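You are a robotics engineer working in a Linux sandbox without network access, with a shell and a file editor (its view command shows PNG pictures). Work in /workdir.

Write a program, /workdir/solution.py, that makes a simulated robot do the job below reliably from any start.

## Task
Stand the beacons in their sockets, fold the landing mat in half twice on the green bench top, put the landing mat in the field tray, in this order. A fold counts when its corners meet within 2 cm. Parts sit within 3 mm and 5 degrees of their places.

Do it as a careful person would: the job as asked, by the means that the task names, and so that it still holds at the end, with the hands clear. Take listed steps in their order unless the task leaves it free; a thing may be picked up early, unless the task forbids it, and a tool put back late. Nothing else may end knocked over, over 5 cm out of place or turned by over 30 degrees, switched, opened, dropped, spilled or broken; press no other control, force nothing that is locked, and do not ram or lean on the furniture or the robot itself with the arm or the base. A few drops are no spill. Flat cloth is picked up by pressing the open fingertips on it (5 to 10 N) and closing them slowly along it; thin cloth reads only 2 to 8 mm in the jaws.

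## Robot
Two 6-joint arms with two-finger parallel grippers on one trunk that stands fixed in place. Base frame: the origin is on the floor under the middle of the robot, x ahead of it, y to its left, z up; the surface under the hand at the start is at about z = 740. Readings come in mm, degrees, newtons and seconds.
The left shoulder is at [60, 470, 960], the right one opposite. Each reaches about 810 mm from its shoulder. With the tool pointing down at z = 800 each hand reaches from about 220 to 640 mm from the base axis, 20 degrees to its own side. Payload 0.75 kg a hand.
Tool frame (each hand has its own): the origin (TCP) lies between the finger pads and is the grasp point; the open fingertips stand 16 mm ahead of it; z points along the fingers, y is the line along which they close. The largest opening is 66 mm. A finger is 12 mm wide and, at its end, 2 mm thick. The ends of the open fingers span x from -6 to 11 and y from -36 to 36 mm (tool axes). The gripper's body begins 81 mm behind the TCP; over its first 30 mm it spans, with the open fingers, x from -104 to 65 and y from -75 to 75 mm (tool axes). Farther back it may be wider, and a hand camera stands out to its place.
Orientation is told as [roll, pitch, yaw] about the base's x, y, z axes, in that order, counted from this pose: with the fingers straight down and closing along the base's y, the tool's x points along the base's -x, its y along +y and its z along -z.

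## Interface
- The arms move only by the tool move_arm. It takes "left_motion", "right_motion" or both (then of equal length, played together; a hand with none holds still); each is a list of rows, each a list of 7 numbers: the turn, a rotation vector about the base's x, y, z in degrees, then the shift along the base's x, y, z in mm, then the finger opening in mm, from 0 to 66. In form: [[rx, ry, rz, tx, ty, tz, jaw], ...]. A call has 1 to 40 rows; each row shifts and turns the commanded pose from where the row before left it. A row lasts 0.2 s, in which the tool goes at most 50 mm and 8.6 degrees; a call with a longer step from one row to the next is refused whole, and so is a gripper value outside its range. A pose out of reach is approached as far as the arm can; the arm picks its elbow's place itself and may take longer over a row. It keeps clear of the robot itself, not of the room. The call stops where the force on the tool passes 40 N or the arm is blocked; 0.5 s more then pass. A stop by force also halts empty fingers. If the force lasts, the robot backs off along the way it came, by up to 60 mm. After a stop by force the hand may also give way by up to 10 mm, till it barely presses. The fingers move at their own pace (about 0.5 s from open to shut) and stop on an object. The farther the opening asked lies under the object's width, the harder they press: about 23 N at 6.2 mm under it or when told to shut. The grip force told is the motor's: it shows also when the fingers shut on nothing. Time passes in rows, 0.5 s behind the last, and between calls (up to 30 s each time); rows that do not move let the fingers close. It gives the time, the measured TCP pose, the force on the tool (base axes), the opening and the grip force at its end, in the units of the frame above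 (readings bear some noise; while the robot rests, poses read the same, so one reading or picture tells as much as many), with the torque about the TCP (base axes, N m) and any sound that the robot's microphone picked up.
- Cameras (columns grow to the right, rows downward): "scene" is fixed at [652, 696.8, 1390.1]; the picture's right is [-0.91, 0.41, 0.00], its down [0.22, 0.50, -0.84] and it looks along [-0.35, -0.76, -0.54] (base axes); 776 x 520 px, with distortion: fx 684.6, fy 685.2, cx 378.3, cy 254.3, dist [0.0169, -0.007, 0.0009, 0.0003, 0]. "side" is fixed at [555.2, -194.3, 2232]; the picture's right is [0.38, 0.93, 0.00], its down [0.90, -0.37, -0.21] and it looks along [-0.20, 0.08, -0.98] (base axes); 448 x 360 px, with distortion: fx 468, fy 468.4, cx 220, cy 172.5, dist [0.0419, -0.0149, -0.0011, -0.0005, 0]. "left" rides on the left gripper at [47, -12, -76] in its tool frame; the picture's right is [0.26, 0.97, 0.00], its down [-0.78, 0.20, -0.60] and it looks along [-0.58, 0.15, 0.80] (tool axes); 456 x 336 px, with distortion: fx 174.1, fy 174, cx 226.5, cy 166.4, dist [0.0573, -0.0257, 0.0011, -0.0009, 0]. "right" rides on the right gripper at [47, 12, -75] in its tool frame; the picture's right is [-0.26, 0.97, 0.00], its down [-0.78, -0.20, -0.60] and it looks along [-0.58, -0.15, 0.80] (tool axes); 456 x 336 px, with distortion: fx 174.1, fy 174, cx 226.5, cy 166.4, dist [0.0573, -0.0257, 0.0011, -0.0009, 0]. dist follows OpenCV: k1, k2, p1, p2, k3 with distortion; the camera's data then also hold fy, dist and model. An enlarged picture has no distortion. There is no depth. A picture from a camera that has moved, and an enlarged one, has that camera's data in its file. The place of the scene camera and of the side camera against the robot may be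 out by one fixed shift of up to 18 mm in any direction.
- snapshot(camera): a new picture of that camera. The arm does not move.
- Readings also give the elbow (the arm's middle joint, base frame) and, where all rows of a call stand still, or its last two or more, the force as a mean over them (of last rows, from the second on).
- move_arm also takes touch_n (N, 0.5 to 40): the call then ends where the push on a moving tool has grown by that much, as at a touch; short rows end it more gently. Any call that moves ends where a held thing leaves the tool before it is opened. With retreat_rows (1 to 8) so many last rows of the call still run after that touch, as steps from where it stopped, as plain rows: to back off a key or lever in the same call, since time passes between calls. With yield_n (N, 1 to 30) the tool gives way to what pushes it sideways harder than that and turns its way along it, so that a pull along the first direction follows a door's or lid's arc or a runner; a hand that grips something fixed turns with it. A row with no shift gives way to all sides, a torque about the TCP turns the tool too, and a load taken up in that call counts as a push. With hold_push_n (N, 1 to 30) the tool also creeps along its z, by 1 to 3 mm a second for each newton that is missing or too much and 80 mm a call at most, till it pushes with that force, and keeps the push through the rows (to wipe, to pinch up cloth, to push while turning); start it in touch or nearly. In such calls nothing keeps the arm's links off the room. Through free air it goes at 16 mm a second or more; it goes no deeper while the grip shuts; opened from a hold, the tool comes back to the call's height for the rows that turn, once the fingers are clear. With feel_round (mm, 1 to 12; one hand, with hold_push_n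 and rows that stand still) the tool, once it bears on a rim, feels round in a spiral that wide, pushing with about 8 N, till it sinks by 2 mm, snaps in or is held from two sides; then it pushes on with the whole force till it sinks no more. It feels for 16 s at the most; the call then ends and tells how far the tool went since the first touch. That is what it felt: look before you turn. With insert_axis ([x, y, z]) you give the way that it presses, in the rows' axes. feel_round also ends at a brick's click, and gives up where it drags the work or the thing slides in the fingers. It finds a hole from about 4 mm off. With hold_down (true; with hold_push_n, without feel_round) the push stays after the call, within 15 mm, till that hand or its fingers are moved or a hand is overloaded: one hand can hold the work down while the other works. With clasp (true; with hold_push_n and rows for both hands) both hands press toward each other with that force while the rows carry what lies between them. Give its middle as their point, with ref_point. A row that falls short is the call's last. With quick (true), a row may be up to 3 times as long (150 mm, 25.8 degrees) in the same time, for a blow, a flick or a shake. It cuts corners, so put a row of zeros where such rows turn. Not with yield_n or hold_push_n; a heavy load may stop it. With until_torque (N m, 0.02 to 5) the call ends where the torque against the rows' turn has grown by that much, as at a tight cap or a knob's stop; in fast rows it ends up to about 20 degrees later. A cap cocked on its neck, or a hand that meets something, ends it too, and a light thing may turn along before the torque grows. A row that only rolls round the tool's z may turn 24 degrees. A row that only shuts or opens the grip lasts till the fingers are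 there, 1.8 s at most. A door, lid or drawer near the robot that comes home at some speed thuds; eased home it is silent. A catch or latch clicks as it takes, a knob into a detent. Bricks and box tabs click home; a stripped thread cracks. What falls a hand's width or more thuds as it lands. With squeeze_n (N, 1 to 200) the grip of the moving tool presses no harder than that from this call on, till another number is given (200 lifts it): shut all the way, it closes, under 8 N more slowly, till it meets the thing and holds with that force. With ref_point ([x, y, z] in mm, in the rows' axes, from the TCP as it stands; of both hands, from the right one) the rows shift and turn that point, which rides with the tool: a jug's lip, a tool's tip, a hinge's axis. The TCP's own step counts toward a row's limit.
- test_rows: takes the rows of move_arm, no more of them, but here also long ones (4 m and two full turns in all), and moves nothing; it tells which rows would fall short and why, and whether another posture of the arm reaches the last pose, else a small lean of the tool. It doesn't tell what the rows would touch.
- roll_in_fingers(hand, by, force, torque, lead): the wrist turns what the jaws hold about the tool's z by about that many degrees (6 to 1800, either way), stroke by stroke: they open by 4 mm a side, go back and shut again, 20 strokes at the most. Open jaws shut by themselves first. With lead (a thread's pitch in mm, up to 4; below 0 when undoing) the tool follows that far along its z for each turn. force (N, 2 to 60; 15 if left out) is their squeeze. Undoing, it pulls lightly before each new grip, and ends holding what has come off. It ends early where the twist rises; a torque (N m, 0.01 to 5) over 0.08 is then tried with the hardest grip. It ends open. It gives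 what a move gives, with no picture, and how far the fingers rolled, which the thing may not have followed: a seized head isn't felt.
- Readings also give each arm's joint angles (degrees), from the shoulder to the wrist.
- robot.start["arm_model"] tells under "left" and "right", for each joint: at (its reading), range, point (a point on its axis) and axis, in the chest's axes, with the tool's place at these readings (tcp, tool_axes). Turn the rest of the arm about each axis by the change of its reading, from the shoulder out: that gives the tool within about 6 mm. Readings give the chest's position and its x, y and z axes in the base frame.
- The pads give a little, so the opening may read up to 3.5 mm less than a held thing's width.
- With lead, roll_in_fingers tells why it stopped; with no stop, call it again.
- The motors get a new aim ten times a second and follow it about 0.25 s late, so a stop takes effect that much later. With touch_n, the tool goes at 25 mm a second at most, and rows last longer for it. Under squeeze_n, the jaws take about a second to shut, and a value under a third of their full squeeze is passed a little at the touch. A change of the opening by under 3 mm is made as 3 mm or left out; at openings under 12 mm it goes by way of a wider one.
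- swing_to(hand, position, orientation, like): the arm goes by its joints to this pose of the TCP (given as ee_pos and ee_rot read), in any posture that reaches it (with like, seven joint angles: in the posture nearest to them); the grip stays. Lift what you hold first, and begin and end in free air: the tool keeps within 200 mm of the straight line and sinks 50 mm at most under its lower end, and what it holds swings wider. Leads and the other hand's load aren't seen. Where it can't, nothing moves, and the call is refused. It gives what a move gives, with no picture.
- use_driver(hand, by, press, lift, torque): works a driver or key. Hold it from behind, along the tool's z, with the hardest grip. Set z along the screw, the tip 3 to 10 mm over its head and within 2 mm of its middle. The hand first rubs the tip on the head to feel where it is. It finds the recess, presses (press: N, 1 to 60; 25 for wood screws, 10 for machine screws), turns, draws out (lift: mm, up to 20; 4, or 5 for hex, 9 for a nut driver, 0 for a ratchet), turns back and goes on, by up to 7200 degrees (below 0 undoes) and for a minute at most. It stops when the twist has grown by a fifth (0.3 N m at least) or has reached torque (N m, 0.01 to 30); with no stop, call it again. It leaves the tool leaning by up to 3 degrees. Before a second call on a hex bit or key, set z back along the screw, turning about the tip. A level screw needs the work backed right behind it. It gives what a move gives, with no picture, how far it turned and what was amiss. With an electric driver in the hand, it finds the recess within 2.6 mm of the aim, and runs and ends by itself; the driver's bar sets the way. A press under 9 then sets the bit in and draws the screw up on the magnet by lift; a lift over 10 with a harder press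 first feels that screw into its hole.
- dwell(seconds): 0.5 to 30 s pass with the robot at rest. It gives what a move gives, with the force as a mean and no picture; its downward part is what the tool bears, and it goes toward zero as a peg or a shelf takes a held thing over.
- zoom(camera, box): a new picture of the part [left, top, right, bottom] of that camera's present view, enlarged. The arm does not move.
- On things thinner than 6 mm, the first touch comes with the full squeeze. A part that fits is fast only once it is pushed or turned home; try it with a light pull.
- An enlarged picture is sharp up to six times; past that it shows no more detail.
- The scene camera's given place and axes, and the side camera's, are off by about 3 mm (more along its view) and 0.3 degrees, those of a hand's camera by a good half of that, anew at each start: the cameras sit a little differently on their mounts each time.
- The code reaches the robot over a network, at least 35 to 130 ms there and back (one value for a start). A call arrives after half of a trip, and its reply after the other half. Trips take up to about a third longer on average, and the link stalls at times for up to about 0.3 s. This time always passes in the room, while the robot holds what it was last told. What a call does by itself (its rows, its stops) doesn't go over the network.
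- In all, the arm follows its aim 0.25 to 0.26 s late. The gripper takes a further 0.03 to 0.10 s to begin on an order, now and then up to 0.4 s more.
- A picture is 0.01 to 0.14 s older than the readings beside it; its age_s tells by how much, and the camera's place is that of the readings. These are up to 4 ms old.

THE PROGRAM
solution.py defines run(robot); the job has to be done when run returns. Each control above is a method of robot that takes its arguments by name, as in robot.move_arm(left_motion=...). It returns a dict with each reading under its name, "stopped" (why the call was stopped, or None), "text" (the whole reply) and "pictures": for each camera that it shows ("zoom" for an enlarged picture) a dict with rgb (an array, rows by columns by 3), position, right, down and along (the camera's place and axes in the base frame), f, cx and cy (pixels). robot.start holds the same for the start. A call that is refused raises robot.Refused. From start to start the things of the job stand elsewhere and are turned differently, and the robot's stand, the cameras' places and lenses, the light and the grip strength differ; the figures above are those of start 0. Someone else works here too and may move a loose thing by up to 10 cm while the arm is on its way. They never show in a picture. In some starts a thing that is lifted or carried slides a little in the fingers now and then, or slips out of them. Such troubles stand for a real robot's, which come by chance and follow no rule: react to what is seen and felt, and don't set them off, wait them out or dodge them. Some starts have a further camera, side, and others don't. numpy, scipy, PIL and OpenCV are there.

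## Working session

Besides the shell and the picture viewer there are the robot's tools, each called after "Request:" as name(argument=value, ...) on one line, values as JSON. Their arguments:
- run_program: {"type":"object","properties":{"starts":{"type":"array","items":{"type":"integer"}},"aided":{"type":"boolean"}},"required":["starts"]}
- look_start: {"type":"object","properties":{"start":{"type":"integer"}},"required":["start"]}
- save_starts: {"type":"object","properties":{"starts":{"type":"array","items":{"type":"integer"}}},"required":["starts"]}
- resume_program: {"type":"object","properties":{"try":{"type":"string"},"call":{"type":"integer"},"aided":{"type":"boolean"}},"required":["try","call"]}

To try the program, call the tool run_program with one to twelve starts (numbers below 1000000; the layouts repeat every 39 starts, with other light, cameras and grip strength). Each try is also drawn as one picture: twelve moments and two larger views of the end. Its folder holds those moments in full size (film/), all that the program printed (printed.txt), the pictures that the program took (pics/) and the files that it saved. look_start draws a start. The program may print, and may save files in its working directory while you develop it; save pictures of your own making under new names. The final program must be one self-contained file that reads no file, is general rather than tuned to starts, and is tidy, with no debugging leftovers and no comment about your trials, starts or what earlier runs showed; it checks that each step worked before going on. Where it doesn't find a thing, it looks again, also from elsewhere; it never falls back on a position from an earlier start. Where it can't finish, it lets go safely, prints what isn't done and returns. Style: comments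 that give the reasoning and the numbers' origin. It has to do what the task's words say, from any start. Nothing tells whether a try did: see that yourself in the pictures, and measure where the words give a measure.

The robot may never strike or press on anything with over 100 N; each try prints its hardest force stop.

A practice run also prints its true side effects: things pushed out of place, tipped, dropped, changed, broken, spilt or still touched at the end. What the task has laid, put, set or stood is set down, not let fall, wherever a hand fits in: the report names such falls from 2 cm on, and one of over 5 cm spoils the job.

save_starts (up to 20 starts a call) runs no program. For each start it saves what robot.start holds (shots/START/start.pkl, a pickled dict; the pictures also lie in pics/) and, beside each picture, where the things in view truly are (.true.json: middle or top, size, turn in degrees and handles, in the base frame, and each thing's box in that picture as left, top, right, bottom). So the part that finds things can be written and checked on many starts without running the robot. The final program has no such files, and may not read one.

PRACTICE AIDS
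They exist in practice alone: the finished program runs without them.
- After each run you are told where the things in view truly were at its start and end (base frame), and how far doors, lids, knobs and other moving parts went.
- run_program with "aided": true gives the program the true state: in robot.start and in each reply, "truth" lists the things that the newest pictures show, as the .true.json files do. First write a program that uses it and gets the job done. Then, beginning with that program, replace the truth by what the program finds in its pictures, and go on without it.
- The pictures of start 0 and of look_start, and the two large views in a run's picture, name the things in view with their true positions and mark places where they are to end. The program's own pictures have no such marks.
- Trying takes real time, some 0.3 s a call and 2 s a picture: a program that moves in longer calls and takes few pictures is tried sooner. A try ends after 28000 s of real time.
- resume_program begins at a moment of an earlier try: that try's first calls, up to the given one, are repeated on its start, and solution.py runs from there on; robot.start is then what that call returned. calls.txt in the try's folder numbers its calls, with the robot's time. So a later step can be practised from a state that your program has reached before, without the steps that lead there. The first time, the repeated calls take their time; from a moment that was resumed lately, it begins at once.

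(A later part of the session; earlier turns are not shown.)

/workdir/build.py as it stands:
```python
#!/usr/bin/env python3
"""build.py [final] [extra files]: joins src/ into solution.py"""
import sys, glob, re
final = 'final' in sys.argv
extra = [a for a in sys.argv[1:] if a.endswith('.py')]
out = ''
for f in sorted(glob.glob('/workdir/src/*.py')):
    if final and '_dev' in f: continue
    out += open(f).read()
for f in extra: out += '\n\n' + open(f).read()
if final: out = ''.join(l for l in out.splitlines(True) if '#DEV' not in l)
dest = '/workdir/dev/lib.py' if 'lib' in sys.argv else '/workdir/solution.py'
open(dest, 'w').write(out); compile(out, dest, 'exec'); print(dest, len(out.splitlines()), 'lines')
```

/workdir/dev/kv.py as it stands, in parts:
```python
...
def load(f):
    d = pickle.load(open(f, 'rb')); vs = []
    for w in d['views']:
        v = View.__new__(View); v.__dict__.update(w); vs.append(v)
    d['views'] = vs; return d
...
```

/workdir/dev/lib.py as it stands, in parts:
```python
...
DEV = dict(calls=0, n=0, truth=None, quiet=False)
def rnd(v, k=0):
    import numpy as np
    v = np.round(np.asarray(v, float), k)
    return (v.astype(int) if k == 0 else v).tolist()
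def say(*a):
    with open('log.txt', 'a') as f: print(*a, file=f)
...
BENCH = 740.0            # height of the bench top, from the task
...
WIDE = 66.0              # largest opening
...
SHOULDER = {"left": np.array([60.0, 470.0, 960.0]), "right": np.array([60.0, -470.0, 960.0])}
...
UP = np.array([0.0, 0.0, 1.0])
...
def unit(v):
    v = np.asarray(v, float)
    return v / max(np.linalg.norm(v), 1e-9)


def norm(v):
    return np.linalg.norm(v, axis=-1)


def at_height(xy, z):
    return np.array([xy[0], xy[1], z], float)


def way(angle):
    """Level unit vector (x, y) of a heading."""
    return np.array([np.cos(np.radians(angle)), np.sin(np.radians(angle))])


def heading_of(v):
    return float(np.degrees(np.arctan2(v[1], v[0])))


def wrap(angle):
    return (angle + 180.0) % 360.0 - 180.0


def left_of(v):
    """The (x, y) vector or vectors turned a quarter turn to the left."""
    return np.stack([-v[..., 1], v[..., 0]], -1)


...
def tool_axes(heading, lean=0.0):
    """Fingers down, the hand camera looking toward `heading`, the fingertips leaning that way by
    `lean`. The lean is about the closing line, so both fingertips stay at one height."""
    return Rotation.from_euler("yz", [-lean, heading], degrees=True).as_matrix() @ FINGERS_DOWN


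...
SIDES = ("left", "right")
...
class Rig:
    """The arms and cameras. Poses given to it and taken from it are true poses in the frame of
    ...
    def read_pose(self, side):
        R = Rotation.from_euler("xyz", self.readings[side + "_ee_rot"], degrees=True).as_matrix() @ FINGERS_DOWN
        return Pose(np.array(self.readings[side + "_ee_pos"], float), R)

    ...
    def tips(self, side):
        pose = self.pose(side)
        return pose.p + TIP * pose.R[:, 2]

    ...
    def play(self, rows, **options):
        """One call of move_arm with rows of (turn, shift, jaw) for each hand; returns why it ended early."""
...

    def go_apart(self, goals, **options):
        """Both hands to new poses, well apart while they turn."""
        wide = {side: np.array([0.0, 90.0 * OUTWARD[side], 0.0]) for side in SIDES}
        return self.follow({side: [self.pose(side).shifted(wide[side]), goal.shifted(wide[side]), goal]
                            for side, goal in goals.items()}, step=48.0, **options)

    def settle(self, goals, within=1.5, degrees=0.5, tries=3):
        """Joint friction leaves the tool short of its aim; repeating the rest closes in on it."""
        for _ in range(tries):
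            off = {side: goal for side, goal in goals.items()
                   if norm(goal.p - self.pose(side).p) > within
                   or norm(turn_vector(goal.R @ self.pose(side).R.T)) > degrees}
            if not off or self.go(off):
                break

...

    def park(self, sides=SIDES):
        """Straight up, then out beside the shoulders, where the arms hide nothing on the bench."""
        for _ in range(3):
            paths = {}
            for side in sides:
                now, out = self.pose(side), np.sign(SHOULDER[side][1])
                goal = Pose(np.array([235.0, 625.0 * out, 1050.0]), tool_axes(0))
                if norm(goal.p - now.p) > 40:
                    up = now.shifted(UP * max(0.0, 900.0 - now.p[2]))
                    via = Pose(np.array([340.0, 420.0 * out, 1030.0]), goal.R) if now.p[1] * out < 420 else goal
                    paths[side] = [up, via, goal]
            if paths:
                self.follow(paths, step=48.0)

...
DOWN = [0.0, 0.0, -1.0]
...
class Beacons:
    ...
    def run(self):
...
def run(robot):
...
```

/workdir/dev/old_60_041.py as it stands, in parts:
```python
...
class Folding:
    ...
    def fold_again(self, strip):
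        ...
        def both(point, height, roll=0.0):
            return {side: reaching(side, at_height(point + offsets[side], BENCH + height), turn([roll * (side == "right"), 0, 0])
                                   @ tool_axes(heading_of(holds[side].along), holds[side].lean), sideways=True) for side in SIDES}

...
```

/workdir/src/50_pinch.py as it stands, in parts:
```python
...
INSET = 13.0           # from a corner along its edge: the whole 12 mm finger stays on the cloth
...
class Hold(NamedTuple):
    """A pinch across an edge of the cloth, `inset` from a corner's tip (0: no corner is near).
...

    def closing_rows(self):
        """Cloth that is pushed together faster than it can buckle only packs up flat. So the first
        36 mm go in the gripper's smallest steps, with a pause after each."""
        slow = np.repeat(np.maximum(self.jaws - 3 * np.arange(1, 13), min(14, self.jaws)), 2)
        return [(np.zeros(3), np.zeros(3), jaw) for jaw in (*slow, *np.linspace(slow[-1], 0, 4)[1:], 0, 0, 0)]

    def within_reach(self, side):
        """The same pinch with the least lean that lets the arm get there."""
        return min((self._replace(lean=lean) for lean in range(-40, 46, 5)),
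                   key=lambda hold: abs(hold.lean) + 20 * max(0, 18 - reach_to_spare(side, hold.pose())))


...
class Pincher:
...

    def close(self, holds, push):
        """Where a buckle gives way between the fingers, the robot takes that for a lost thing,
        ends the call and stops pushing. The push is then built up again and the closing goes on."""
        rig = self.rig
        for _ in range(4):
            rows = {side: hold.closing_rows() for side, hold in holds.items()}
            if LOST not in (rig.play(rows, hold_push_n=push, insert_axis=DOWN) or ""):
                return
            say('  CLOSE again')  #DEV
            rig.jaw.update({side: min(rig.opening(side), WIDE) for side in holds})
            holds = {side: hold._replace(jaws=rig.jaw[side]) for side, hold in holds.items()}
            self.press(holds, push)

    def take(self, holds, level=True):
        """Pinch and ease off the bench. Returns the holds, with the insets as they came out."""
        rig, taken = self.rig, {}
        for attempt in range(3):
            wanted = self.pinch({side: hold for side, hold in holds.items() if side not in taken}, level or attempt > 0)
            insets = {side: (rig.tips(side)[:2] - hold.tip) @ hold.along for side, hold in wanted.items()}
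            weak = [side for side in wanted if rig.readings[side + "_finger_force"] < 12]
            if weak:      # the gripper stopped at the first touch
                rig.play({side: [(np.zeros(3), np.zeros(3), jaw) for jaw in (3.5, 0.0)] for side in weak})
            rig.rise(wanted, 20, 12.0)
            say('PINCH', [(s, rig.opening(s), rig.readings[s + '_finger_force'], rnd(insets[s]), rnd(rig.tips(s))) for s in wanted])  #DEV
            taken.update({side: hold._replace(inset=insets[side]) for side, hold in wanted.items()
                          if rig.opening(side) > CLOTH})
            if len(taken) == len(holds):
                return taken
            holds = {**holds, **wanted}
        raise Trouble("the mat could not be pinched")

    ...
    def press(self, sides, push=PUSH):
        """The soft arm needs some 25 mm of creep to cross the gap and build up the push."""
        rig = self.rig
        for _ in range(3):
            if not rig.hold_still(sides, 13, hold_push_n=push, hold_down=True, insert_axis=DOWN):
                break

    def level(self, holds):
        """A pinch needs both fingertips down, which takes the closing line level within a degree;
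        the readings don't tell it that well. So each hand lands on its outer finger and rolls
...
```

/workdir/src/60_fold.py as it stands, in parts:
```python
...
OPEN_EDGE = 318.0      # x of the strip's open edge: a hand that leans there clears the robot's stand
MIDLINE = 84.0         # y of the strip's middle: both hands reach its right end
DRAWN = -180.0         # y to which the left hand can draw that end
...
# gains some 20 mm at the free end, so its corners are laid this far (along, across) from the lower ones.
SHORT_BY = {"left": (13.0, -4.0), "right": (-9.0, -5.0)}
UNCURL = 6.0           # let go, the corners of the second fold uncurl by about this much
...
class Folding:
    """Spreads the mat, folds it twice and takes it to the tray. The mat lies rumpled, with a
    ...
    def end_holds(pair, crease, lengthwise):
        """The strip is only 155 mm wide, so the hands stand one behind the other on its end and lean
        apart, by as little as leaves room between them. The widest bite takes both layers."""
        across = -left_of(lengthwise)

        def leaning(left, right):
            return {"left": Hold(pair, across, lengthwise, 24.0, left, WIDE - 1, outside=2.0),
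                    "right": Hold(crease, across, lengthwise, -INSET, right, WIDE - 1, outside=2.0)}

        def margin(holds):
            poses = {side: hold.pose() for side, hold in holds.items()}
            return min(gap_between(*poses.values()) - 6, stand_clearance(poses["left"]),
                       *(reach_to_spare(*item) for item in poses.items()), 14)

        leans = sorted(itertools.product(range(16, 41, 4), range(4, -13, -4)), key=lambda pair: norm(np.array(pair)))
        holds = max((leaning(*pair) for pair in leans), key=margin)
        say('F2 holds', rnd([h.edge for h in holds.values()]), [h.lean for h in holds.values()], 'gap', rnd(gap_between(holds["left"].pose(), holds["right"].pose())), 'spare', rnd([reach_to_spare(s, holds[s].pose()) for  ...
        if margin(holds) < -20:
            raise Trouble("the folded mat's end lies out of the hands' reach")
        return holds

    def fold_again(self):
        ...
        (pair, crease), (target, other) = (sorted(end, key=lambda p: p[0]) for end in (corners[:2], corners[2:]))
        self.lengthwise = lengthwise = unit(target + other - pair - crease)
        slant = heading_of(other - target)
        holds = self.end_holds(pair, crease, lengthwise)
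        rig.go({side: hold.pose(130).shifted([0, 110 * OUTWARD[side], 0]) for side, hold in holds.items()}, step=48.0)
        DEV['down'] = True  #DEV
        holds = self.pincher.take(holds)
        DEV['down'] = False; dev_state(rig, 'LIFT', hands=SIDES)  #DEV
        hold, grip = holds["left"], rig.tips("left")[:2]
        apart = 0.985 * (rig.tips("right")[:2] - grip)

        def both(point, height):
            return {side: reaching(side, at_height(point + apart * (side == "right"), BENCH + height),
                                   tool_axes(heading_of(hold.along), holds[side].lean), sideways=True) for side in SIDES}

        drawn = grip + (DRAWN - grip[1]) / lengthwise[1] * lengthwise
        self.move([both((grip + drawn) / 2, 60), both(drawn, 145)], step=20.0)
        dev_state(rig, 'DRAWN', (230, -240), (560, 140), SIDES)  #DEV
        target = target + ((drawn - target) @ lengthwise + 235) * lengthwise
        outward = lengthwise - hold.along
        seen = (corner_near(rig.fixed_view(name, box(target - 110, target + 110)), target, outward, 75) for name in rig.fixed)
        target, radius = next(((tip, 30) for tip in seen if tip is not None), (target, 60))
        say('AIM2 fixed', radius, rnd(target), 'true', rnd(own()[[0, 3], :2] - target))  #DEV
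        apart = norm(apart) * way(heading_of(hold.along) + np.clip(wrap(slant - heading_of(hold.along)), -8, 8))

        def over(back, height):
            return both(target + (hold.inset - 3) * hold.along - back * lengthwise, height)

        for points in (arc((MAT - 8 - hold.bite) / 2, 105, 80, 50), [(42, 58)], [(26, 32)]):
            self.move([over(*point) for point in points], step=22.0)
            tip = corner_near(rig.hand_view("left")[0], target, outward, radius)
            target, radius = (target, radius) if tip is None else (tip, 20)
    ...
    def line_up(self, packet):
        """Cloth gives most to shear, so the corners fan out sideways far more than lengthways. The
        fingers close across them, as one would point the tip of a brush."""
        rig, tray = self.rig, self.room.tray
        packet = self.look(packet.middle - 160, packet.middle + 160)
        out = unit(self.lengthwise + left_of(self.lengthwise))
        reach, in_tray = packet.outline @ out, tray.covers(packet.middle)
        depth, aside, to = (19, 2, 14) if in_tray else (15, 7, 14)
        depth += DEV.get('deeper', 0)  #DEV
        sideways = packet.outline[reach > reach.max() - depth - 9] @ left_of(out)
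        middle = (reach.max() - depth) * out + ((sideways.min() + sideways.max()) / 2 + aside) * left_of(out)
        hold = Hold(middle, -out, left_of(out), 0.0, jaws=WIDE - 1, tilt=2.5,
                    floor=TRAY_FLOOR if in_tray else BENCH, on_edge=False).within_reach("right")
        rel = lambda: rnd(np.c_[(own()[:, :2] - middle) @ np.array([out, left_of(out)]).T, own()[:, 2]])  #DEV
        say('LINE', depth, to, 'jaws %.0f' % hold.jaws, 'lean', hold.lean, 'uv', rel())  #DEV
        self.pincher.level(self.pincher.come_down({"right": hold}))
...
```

```bash
cd /workdir && cp src/60_fold.py dev/old_60_045.py && cp src/50_pinch.py dev/old_50_045.py && python3 - <<'E'
def sub(f, a, b):
    s = open(f).read(); assert s.count(a) == 1, (f, a, s.count(a)); open(f, 'w').write(s.replace(a, b))
P='src/50_pinch.py'
s=open(P).read()
a=s.index('    def closing_rows(self):'); b=s.index('    def within_reach')
s=s[:a]+'''    def closing_rows(self):
        """Cloth that is pushed together faster than it can buckle only packs up flat, so the first
        28 mm go slowly. They go without a pause, in which the robot would take the cloth as held,
        and then as lost when it buckles away from a finger."""
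        jaws = np.r_[self.jaws - np.arange(3.5, 28, 3.5), np.linspace(self.jaws - 28, 0, 5), 0, 0]
        return [(np.zeros(3), np.zeros(3), jaw) for jaw in jaws]

'''+s[b:]
a=s.index('    def close(self, holds, push):'); b=s.index('    def take(self')
s=s[:a]+'''    def close(self, holds, push):
        rig = self.rig
        why = rig.play({side: hold.closing_rows() for side, hold in holds.items()}, hold_push_n=push, insert_axis=DOWN)
        if why and max(map(rig.opening, holds)) > 10:      # a call that ends early also drops the push
            say('  CLOSE again')  #DEV
            rig.play({side: [(np.zeros(3), -push * UP, 0.0)] for side in holds})      # the arm gives 1 mm a newton

'''+s[b:]
open(P,'w').write(s)
R='src/30_rig.py'
sub(R, '''        for _ in range(3):
            paths = {}
            for side in sides:
                now, out = self.pose(side), np.sign(SHOULDER[side][1])
''', '''        for _ in range(3):
            paths = {}
            for side in sides:
                self.unbend(side)
                now, out = self.pose(side), np.sign(SHOULDER[side][1])
'''.replace('unbend', 'bend_elbow'))
sub(R, '''    def park(self, sides=SIDES):''', '''    def bend_elbow(self, side):
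        """Rows do not bring an arm out of full stretch. High in free air, a move by the joints does."""
        angles, pose = self.readings[side + "_joint angles"], self.read_pose(side)
        if angles[3] < 12 and pose.p[2] > BENCH + 200:
            nearer = pose.p + 100 * at_height(unit((SHOULDER[side] - pose.p)[:2]), 0)
            say('SWING', angles)  #DEV
            self.readings = self.robot.swing_to(hand=side, position=nearer.tolist(), orientation=self.readings[side + "_ee_rot"],
                                                like=[angles[0], 15, 0, 75, 0, 90, angles[6]])

    def park(self, sides=SIDES):''')
s=open(R).read(); a=s.index('    def go_apart'); b=s.index('    def settle'); open(R,'w').write(s[:a]+s[b:])
F='src/60_fold.py'
sub(F, "MIDLINE = 84.0 ", "MIDLINE = 78.0 ")
sub(F, '{"left": (13.0, -4.0), "right": (-9.0, -5.0)}', '{"left": (11.0, 0.0), "right": (-1.0, -2.0)}')
sub(F, '''        apart, by as little as leaves room between them. The widest bite takes both layers."""
        across = -left_of(lengthwise)

        def leaning(left, right):
            return {"left": Hold(pair, across, lengthwise, 24.0, left, WIDE - 1, outside=2.0),
                    "right": Hold(crease, across, lengthwise, -INSET, right, WIDE - 1, outside=2.0)}
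''', '''        apart, by as little as leaves room between them. The left hand is at the end of its reach, and
        gains 2 mm for each degree that it turns away from its shoulder. The widest bite takes both layers."""
        def leaning(left, right, turned):
            across = way(heading_of(lengthwise) - 90 - turned)
            return {"left": Hold(pair, across, left_of(across), 24.0, left, WIDE - 1, outside=2.0),
                    "right": Hold(crease, -left_of(lengthwise), lengthwise, -INSET, right, WIDE - 1, outside=2.0)}
''')
sub(F, '''        leans = sorted(itertools.product(range(16, 41, 4), range(4, -13, -4)), key=lambda pair: norm(np.array(pair)))
        holds = max((leaning(*pair) for pair in leans), key=margin)
''', '''        choices = itertools.product(range(16, 41, 4), range(0, -13, -4), range(0, 21, 5))
        holds = max((leaning(*angles) for angles in sorted(choices, key=lambda a: norm(np.array(a) * [1, 1, 2]))), key=margin)
''')
sub(F, "[h.lean for h in holds.values()], 'gap'", "[h.lean for h in holds.values()], rnd([heading_of(h.along) for h in holds.values()]), 'gap'")
sub(F, '''        hold, grip = holds["left"], rig.tips("left")[:2]
''', '''        hold, grip, across = holds["left"], rig.tips("left")[:2], -left_of(lengthwise)
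''')
sub(F, "tool_axes(heading_of(hold.along), holds[side].lean), sideways=True)", "tool_axes(heading_of(holds[side].along), holds[side].lean), sideways=True)")
sub(F, "outward = lengthwise - hold.along", "outward = lengthwise - across")
sub(F, "way(heading_of(hold.along) + np.clip(wrap(slant - heading_of(hold.along)), -8, 8))", "way(heading_of(across) + np.clip(wrap(slant - heading_of(across)), -8, 8))")
sub(F, "(hold.inset - 3) * hold.along - back", "(hold.inset - 3) * across - back")
sub(F, "(19, 2, 14) if in_tray else (15, 7, 14)", "(25, 2, 16) if in_tray else (17, 5, 14)")
E
grep -n 'def norm' -A4 src/10_geometry.py; python3 - <<'E'
import sys; sys.argv=['x']
import subprocess; subprocess.run('cd /workdir && ./build.py lib', shell=True)
exec(open('/workdir/dev/lib.py').read())
import time; say=print
for pair,crease,h in (((329,-119),(477,-109),93),((319,-118),(474,-123),86),((303,-124),(464,-127),92),((285,-99),(443,-115),82),((321,-44),(459,-62),85),((290,-134),(442,-152),79)):
    t=time.time(); Folding.end_holds(np.array(pair,float),np.array(crease,float),way(h)); print(round(time.time()-t,1))
E
```

```text
36:def norm(v):
37-    return np.linalg.norm(v, axis=-1)
38-
39-
40-def at_height(xy, z):
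/workdir/dev/lib.py 1868 lines
F2 holds [[352, -124], [464, -110]] [40, 0] [-12, 3] gap 31 spare [14, 44] stand 54
0.1
F2 holds [[342, -124], [461, -122]] [32, 0] [-14, -4] gap 23 spare [14, 53] stand 54
0.1
F2 holds [[326, -129], [451, -127]] [36, 0] [-13, 2] gap 31 spare [15, 65] stand 34
0.1
F2 holds [[309, -102], [430, -113]] [24, -12] [-8, -8] gap 26 spare [26, 40] stand 28
0.1
F2 holds [[345, -46], [446, -61]] [36, 0] [-5, -5] gap 24 spare [71, 21] stand 50
0.1
F2 holds [[312, -143], [429, -150]] [32, 0] [-21, -11] gap 22 spare [15, 93] stand 27
0.1
```

Request:
save_starts(starts=[199])

```text
shots/199: start.pkl, pics/000_scene.true.json, pics/000_right.true.json, pics/000_left.true.json, pics/000_side.true.json
```

```bash
cd /workdir && python3 -c "
import pickle; d=pickle.load(open('shots/199/start.pkl','rb')); print(d['left_ee_pos'], d['left_ee_rot'], d['left_joint angles'])"
cat > dev/e34.py <<'E'
def run(robot):
    rig = Rig(robot); print(rig.readings['left_joint angles'])
    rig.park(); print(rig.readings['left_joint angles'], rig.readings['left_ee_pos'], rig.readings['right_joint angles'], rig.readings['clock'])
E
./build.py dev/e34.py
```

```text
[353.6, 9.1, 1015.5] [0.6, 0.5, -0.1] [57.5, 53.9, 0.0, 11.2, 0.2, 115.7, 57.4]
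/workdir/solution.py 1873 lines
```

Request:
run_program(starts=[199,23,35], aided=true)

```text
start 199: the program ran to its end; ended at 16 s after 6 calls; force stops 0; side effects: none; picture: runs/047_start199/film.png
truly, at the start (base frame, mm): landing beacon middle [278.0, -213.0, 769.0], turned -107.0 degrees; landing beacon middle [379.0, -223.0, 769.0], turned 135.0 degrees; landing beacon middle [469.0, -201.0, 769.0], turned -175.0 degrees; landing mat middle [437.0, 97.0, 746.0], its own corners [[242.0, 228.0, 740.0], [289.0, -107.0, 751.0], [562.0, 111.0, 741.0], [599.0, 272.0, 740.0]], 82% lying open; green bench top top [548.0, -170.0, 740.0], turned -90.0 degrees; field tray top [426.0, -495.0, 744.0], turned -90.0 degrees; field tray middle [399.0, -495.0, 754.0], turned -90.0 degrees
truly, at the end (base frame, mm): landing beacon middle [278.0, -213.0, 769.0], turned -107.0 degrees; landing beacon middle [379.0, -223.0, 769.0], turned 135.0 degrees; landing beacon middle [469.0, -201.0, 769.0], turned -175.0 degrees; landing mat middle [437.0, 97.0, 746.0], its own corners [[242.0, 228.0, 740.0], [289.0, -107.0, 751.0], [562.0, 111.0, 741.0], [599.0, 272.0, 740.0]], 82% lying open; green bench top top [548.0, -170.0, 740.0], turned -90.0 degrees; field tray top [426.0, -495.0, 744.0], turned -90.0 degrees; field tray middle [399.0, -495.0, 754.0], turned -90.0 degrees
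truly, parts that move: red spares box lid flap turns from 90 (shut) to 0 (open) degrees: 0 at the start, 0 to 0 on the way, 0 at the end; red spares box lid turns from 90 (shut) to 0 (open) degrees: 0 at the start, 0 to 0 on the way, 0 at the end; red spares box right lid wing turns from 90 (shut) to 0 (open) degrees: 0 at the start, 0 to 0 on the way, 0 at the end; red spares box left lid wing turns from 90 (shut) to 0 (open) degrees: 0 at the start, 0 to 0 on the way, 0 at the end; red spares box back wall turns from 90 (shut) to 0 (open) degrees: -0 at the start, -0 to -0 on the way, -0 at the end; red spares box right back ear turns from 90 (shut) to 0 (open) degrees: 0 at the start, 0 to 0 on the way, 0 at the end; red spares box left back ear turns from 90 (shut) to 0 (open) degrees: 0 at the start, 0 to 0 on the way, 0 at the end
[57.5, 53.9, 0.0, 11.2, 0.2, 115.7, 57.4]
[-40.6, -24.0, 0.0, 112.8, -1.0, 89.8, -41.1] [237.8, 627.1, 1065.4] [-41.9, -23.6, 0.0, 114.9, 0.4, 89.1, -42.0] 15.5

start 23: the program ran to its end; ended at 4 s after 1 calls; force stops 0; side effects: none; picture: runs/047_start23/film.png
truly, at the start (base frame, mm): landing beacon middle [296.0, -259.0, 769.0], turned -76.0 degrees; landing beacon middle [518.0, -220.0, 769.0], turned -179.0 degrees; landing beacon middle [343.0, -118.0, 769.0], turned -164.0 degrees; landing mat middle [433.0, 146.0, 746.0], its own corners [[212.0, 223.0, 740.0], [341.0, -88.0, 752.0], [551.0, 192.0, 741.0], [547.0, 355.0, 740.0]], 82% lying open; green bench top top [548.0, -120.0, 740.0], turned -90.0 degrees; field tray top [426.0, -445.0, 744.0], turned -90.0 degrees; field tray middle [399.0, -445.0, 754.0], turned -90.0 degrees
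truly, at the end (base frame, mm): landing beacon middle [296.0, -259.0, 769.0], turned -76.0 degrees; landing beacon middle [518.0, -220.0, 769.0], turned -179.0 degrees; landing beacon middle [343.0, -118.0, 769.0], turned -164.0 degrees; landing mat middle [433.0, 146.0, 746.0], its own corners [[212.0, 223.0, 740.0], [341.0, -88.0, 752.0], [551.0, 192.0, 741.0], [547.0, 355.0, 740.0]], 82% lying open; green bench top top [548.0, -120.0, 740.0], turned -90.0 degrees; field tray top [426.0, -445.0, 744.0], turned -90.0 degrees; field tray middle [399.0, -445.0, 754.0], turned -90.0 degrees
[57.1, 50.3, 0.0, 15.7, 0.0, 114.9, 57.0]
[-42.5, -23.4, 0.0, 113.5, 1.3, 91.0, -42.5] [234.1, 623.1, 1059.0] [-41.1, -24.1, 0.0, 115.4, 0.6, 88.9, -41.4] 3.8

start 35: the program ran to its end; ended at 4 s after 1 calls; force stops 0; side effects: none; picture: runs/047_start35/film.png
truly, at the start (base frame, mm): landing beacon middle [477.0, -139.0, 769.0], turned -94.0 degrees; landing beacon middle [385.0, -165.0, 769.0], turned -13.0 degrees; landing beacon middle [539.0, -211.0, 769.0], turned -110.0 degrees; landing mat middle [426.0, 104.0, 746.0], its own corners [[261.0, 271.0, 740.0], [242.0, -67.0, 753.0], [554.0, 95.0, 741.0], [620.0, 244.0, 740.0]], 81% lying open; green bench top top [548.0, -120.0, 740.0], turned -90.0 degrees; field tray top [426.0, -445.0, 744.0], turned -90.0 degrees; field tray middle [399.0, -445.0, 754.0], turned -90.0 degrees
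truly, at the end (base frame, mm): landing beacon middle [477.0, -139.0, 769.0], turned -94.0 degrees; landing beacon middle [385.0, -165.0, 769.0], turned -13.0 degrees; landing beacon middle [539.0, -211.0, 769.0], turned -110.0 degrees; landing mat middle [426.0, 104.0, 746.0], its own corners [[261.0, 271.0, 740.0], [242.0, -67.0, 753.0], [554.0, 95.0, 741.0], [620.0, 244.0, 740.0]], 81% lying open; green bench top top [548.0, -120.0, 740.0], turned -90.0 degrees; field tray top [426.0, -445.0, 744.0], turned -90.0 degrees; field tray middle [399.0, -445.0, 754.0], turned -90.0 degrees
[63.6, 44.1, 0.0, 19.9, 0.1, 116.9, 63.5]
[-42.9, -23.6, 0.0, 113.7, 1.3, 91.0, -43.0] [232.3, 623.7, 1058.4] [-41.2, -23.9, 0.0, 115.8, 0.8, 88.4, -41.3] 3.8
```

```bash
cd /workdir && cut -c1-330 runs/047_start199/log.txt; cat runs/047_start199/calls.txt | cut -c1-200
```

```text
SWING [57.5, 53.9, 0.0, 11.2, 0.2, 115.7, 57.4]
 1 t=6 l [376.6,873.8,1074.5] [-3.1,-3.0,-0.0] F[-4,-8,-5] o65.9 g0 | r [234.6,-624.4,1052.2] [0.6,0.0,0.1] F[1,0,0] o65.9 g0  stopped in row 15 (left hand): the arm was blocked; the commanded pose is now the measured one 
SWING [-53.5, 52.5, 0.0, 1.0, 5.3, 127.1, -50.5]
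 2 t=11 l [377.1,872.9,1070.8] [-4.1,-2.4,0.1] F[4,6,4] o65.9 g0  stopped in row 8 (left hand): the arm was blocked; the commanded pose is now the measured one 
SWING [-53.5, 51.7, 0.0, 3.6, 5.4, 126.5, -50.4]
 3 t=16 l [237.8,627.1,1065.4] [1.7,-0.5,-0.4] F[5,4,4] o65.9 g0   
1 2.0 s swing_to
2 6.5 s move_arm
3 8.7 s swing_to
4 11.4 s move_arm
5 13.6 s swing_to
6 15.5 s move_arm
```

```bash
cd /workdir && cat > dev/e34.py <<'E'
def run(robot):
    rig = Rig(robot); print(rig.readings['left_joint angles'])
    rig.bend_elbow('left'); print(rig.readings['text'])
    for k in range(4):
        rig.play({'left': [(np.zeros(3), np.array([0, 30., 0]), 66)] * 2}); print(rig.readings['left_joint angles'], rig.readings['left_ee_pos'], rig.readings['stopped'])
E
./build.py dev/e34.py
```

```text
/workdir/solution.py 1875 lines
```

Request:
run_program(starts=[199])

```text
start 199: the program ran to its end; ended at 6 s after 5 calls; force stops 0; side effects: none; picture: runs/048_start199/film.png
truly, at the start (base frame, mm): landing beacon middle [278.0, -213.0, 769.0], turned -107.0 degrees; landing beacon middle [379.0, -223.0, 769.0], turned 135.0 degrees; landing beacon middle [469.0, -201.0, 769.0], turned -175.0 degrees; landing mat middle [437.0, 97.0, 746.0], its own corners [[242.0, 228.0, 740.0], [289.0, -107.0, 751.0], [562.0, 111.0, 741.0], [599.0, 272.0, 740.0]], 82% lying open; green bench top top [548.0, -170.0, 740.0], turned -90.0 degrees; field tray top [426.0, -495.0, 744.0], turned -90.0 degrees; field tray middle [399.0, -495.0, 754.0], turned -90.0 degrees
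truly, at the end (base frame, mm): landing beacon middle [278.0, -213.0, 769.0], turned -107.0 degrees; landing beacon middle [379.0, -223.0, 769.0], turned 135.0 degrees; landing beacon middle [469.0, -201.0, 769.0], turned -175.0 degrees; landing mat middle [437.0, 97.0, 746.0], its own corners [[242.0, 228.0, 740.0], [289.0, -107.0, 751.0], [562.0, 111.0, 741.0], [599.0, 272.0, 740.0]], 82% lying open; green bench top top [548.0, -170.0, 740.0], turned -90.0 degrees; field tray top [426.0, -495.0, 744.0], turned -90.0 degrees; field tray middle [399.0, -495.0, 754.0], turned -90.0 degrees
[57.5, 53.9, 0.0, 11.2, 0.2, 115.7, 57.4]
clock: 2.0
left_ee_pos: [343.5, 24.5, 1030.5]
left_ee_rot: [2.9, 2.0, -0.1]
left_force: [5.9, -9.1, 7.6]
left_torque: [-0.25, -0.09, -0.01]
left_opening: 65.9
left_finger_force: 0.1
left_joint angles: [57.5, 56.9, 0.0, 1.8, 0.2, 124.8, 57.4]
left_elbow: [213.0, 231.1, 1073.9]
right_ee_pos: [369.9, -403.2, 1078.1]
right_ee_rot: [-0.1, 0.4, 0.0]
right_force: [1.9, 0.7, 1.0]
right_torque: [-0.06, 0.17, 0.01]
right_opening: 65.9
right_finger_force: 0.0
right_joint angles: [12.1, -7.7, 0.0, 95.3, 0.0, 92.8, 12.1]
right_elbow: [78.0, -465.8, 1264.9]
chest position: [-0.1, 0.1, 960.0]
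chest axes: [[1.0, 0.0, 0.0], [0.0, 1.0, 0.0], [0.0, 0.0, 1.0]]
[56.0, 57.2, 0.0, 2.0, 0.1, 125.6, 55.9] [354.1, 34.7, 1026.7] stopped in row 2 (left hand): the arm was blocked; the commanded pose is now the measured one
[56.0, 57.3, 0.0, 2.0, 0.2, 125.6, 55.9] [353.7, 34.4, 1026.7] None
[55.9, 57.3, 0.0, 1.9, 0.2, 125.9, 55.9] [353.8, 35.4, 1027.0] None
[55.8, 57.2, 0.0, 1.9, 0.2, 125.9, 55.9] [354.3, 35.8, 1027.2] None
```

```bash
cd /workdir; ls; ls src dev runs | head -150; wc -l src/*.py; cat build.py
```

```text
__pycache__
build.py
dev
pics
runs
shots
solution.py
src
start0
view
dev:
after.py
base0.py
c0.py
c1.py
cam.py
camerr.py
col.py
dec.py
e1.py
e10.py
e11.py
e12.py
e13.py
e14.py
e15.py
e16.py
e17.py
e18.py
e19.py
e2.py
e20.py
e21.py
e22.py
e23.py
e24.py
e25.py
e26.py
e27.py
e28.py
e29.py
e3.py
e30.py
e31.py
e32.py
e33.py
e34.py
e4.py
e5.py
e6.py
e7.py
e8.py
e9.py
f2.py
g1.py
h.py
ir.py
kin.py
kv.py
last.sh
lib.py
m.py
mock.py
mont.py
old_50_041.py
old_50_042.py
old_50_043.py
old_50_044.py
old_50_045.py
old_55_iron.py
old_60.py
old_60_027.py
old_60_028.py
old_60_029.py
old_60_030.py
old_60_035.py
old_60_036.py
old_60_037.py
old_60_038.py
old_60_039.py
old_60_040.py
old_60_041.py
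old_60_042.py
old_60_043.py
old_60_044.py
old_60_045.py
old_60_midlift.py
p1.py
pio.py
reg.py
rel1.py
search.py
study.py
summ.py
t_b.py
t_kit.py
t_ly.py
t_ly2.py
t_mat.py
t_tray.py
tab.py
tab2.py
tidy0.py
vis0.py
wb.py

runs:
004_start0
005_start0
006_start0
007_start0
008_start0
008_start6
009_start0
010_start0
010_start1
010_start12
010_start6
011_start0
011_start1
011_start12
011_start6
012_start0
013_start11
013_start14
013_start18
013_start19
013_start20
013_start34
013_start4
013_start5
014_start0
014_start11
014_start12
014_start13
014_start14
014_start18
014_start19
014_start2
014_start20
014_start34
014_start4
014_start5
015_start0
015_start1
015_start12
015_start15
015_start24
015_start27
015_start3
015_start6
015_start7
015_start9
016_start1
016_start10
016_start11
016_start14
016_start17
016_start19
016_start20
   89 src/05_dev.py
  156 src/10_geometry.py
  252 src/20_vision.py
  196 src/22_kit.py
   64 src/25_mat.py
  187 src/30_rig.py
   85 src/35_room.py
  266 src/40_beacons.py
  179 src/50_pinch.py
  316 src/60_fold.py
   78 src/70_main.py
 1868 total
#!/usr/bin/env python3
"""build.py [final] [extra files]: joins src/ into solution.py"""
import sys, glob, re
final = 'final' in sys.argv
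extra = [a for a in sys.argv[1:] if a.endswith('.py')]
out = ''
for f in sorted(glob.glob('/workdir/src/*.py')):
    if final and '_dev' in f: continue
    out += open(f).read()
for f in extra: out += '\n\n' + open(f).read()
if final: out = ''.join(l for l in out.splitlines(True) if '#DEV' not in l)
dest = '/workdir/dev/lib.py' if 'lib' in sys.argv else '/workdir/solution.py'
open(dest, 'w').write(out); compile(out, dest, 'exec'); print(dest, len(out.splitlines()), 'lines')
```

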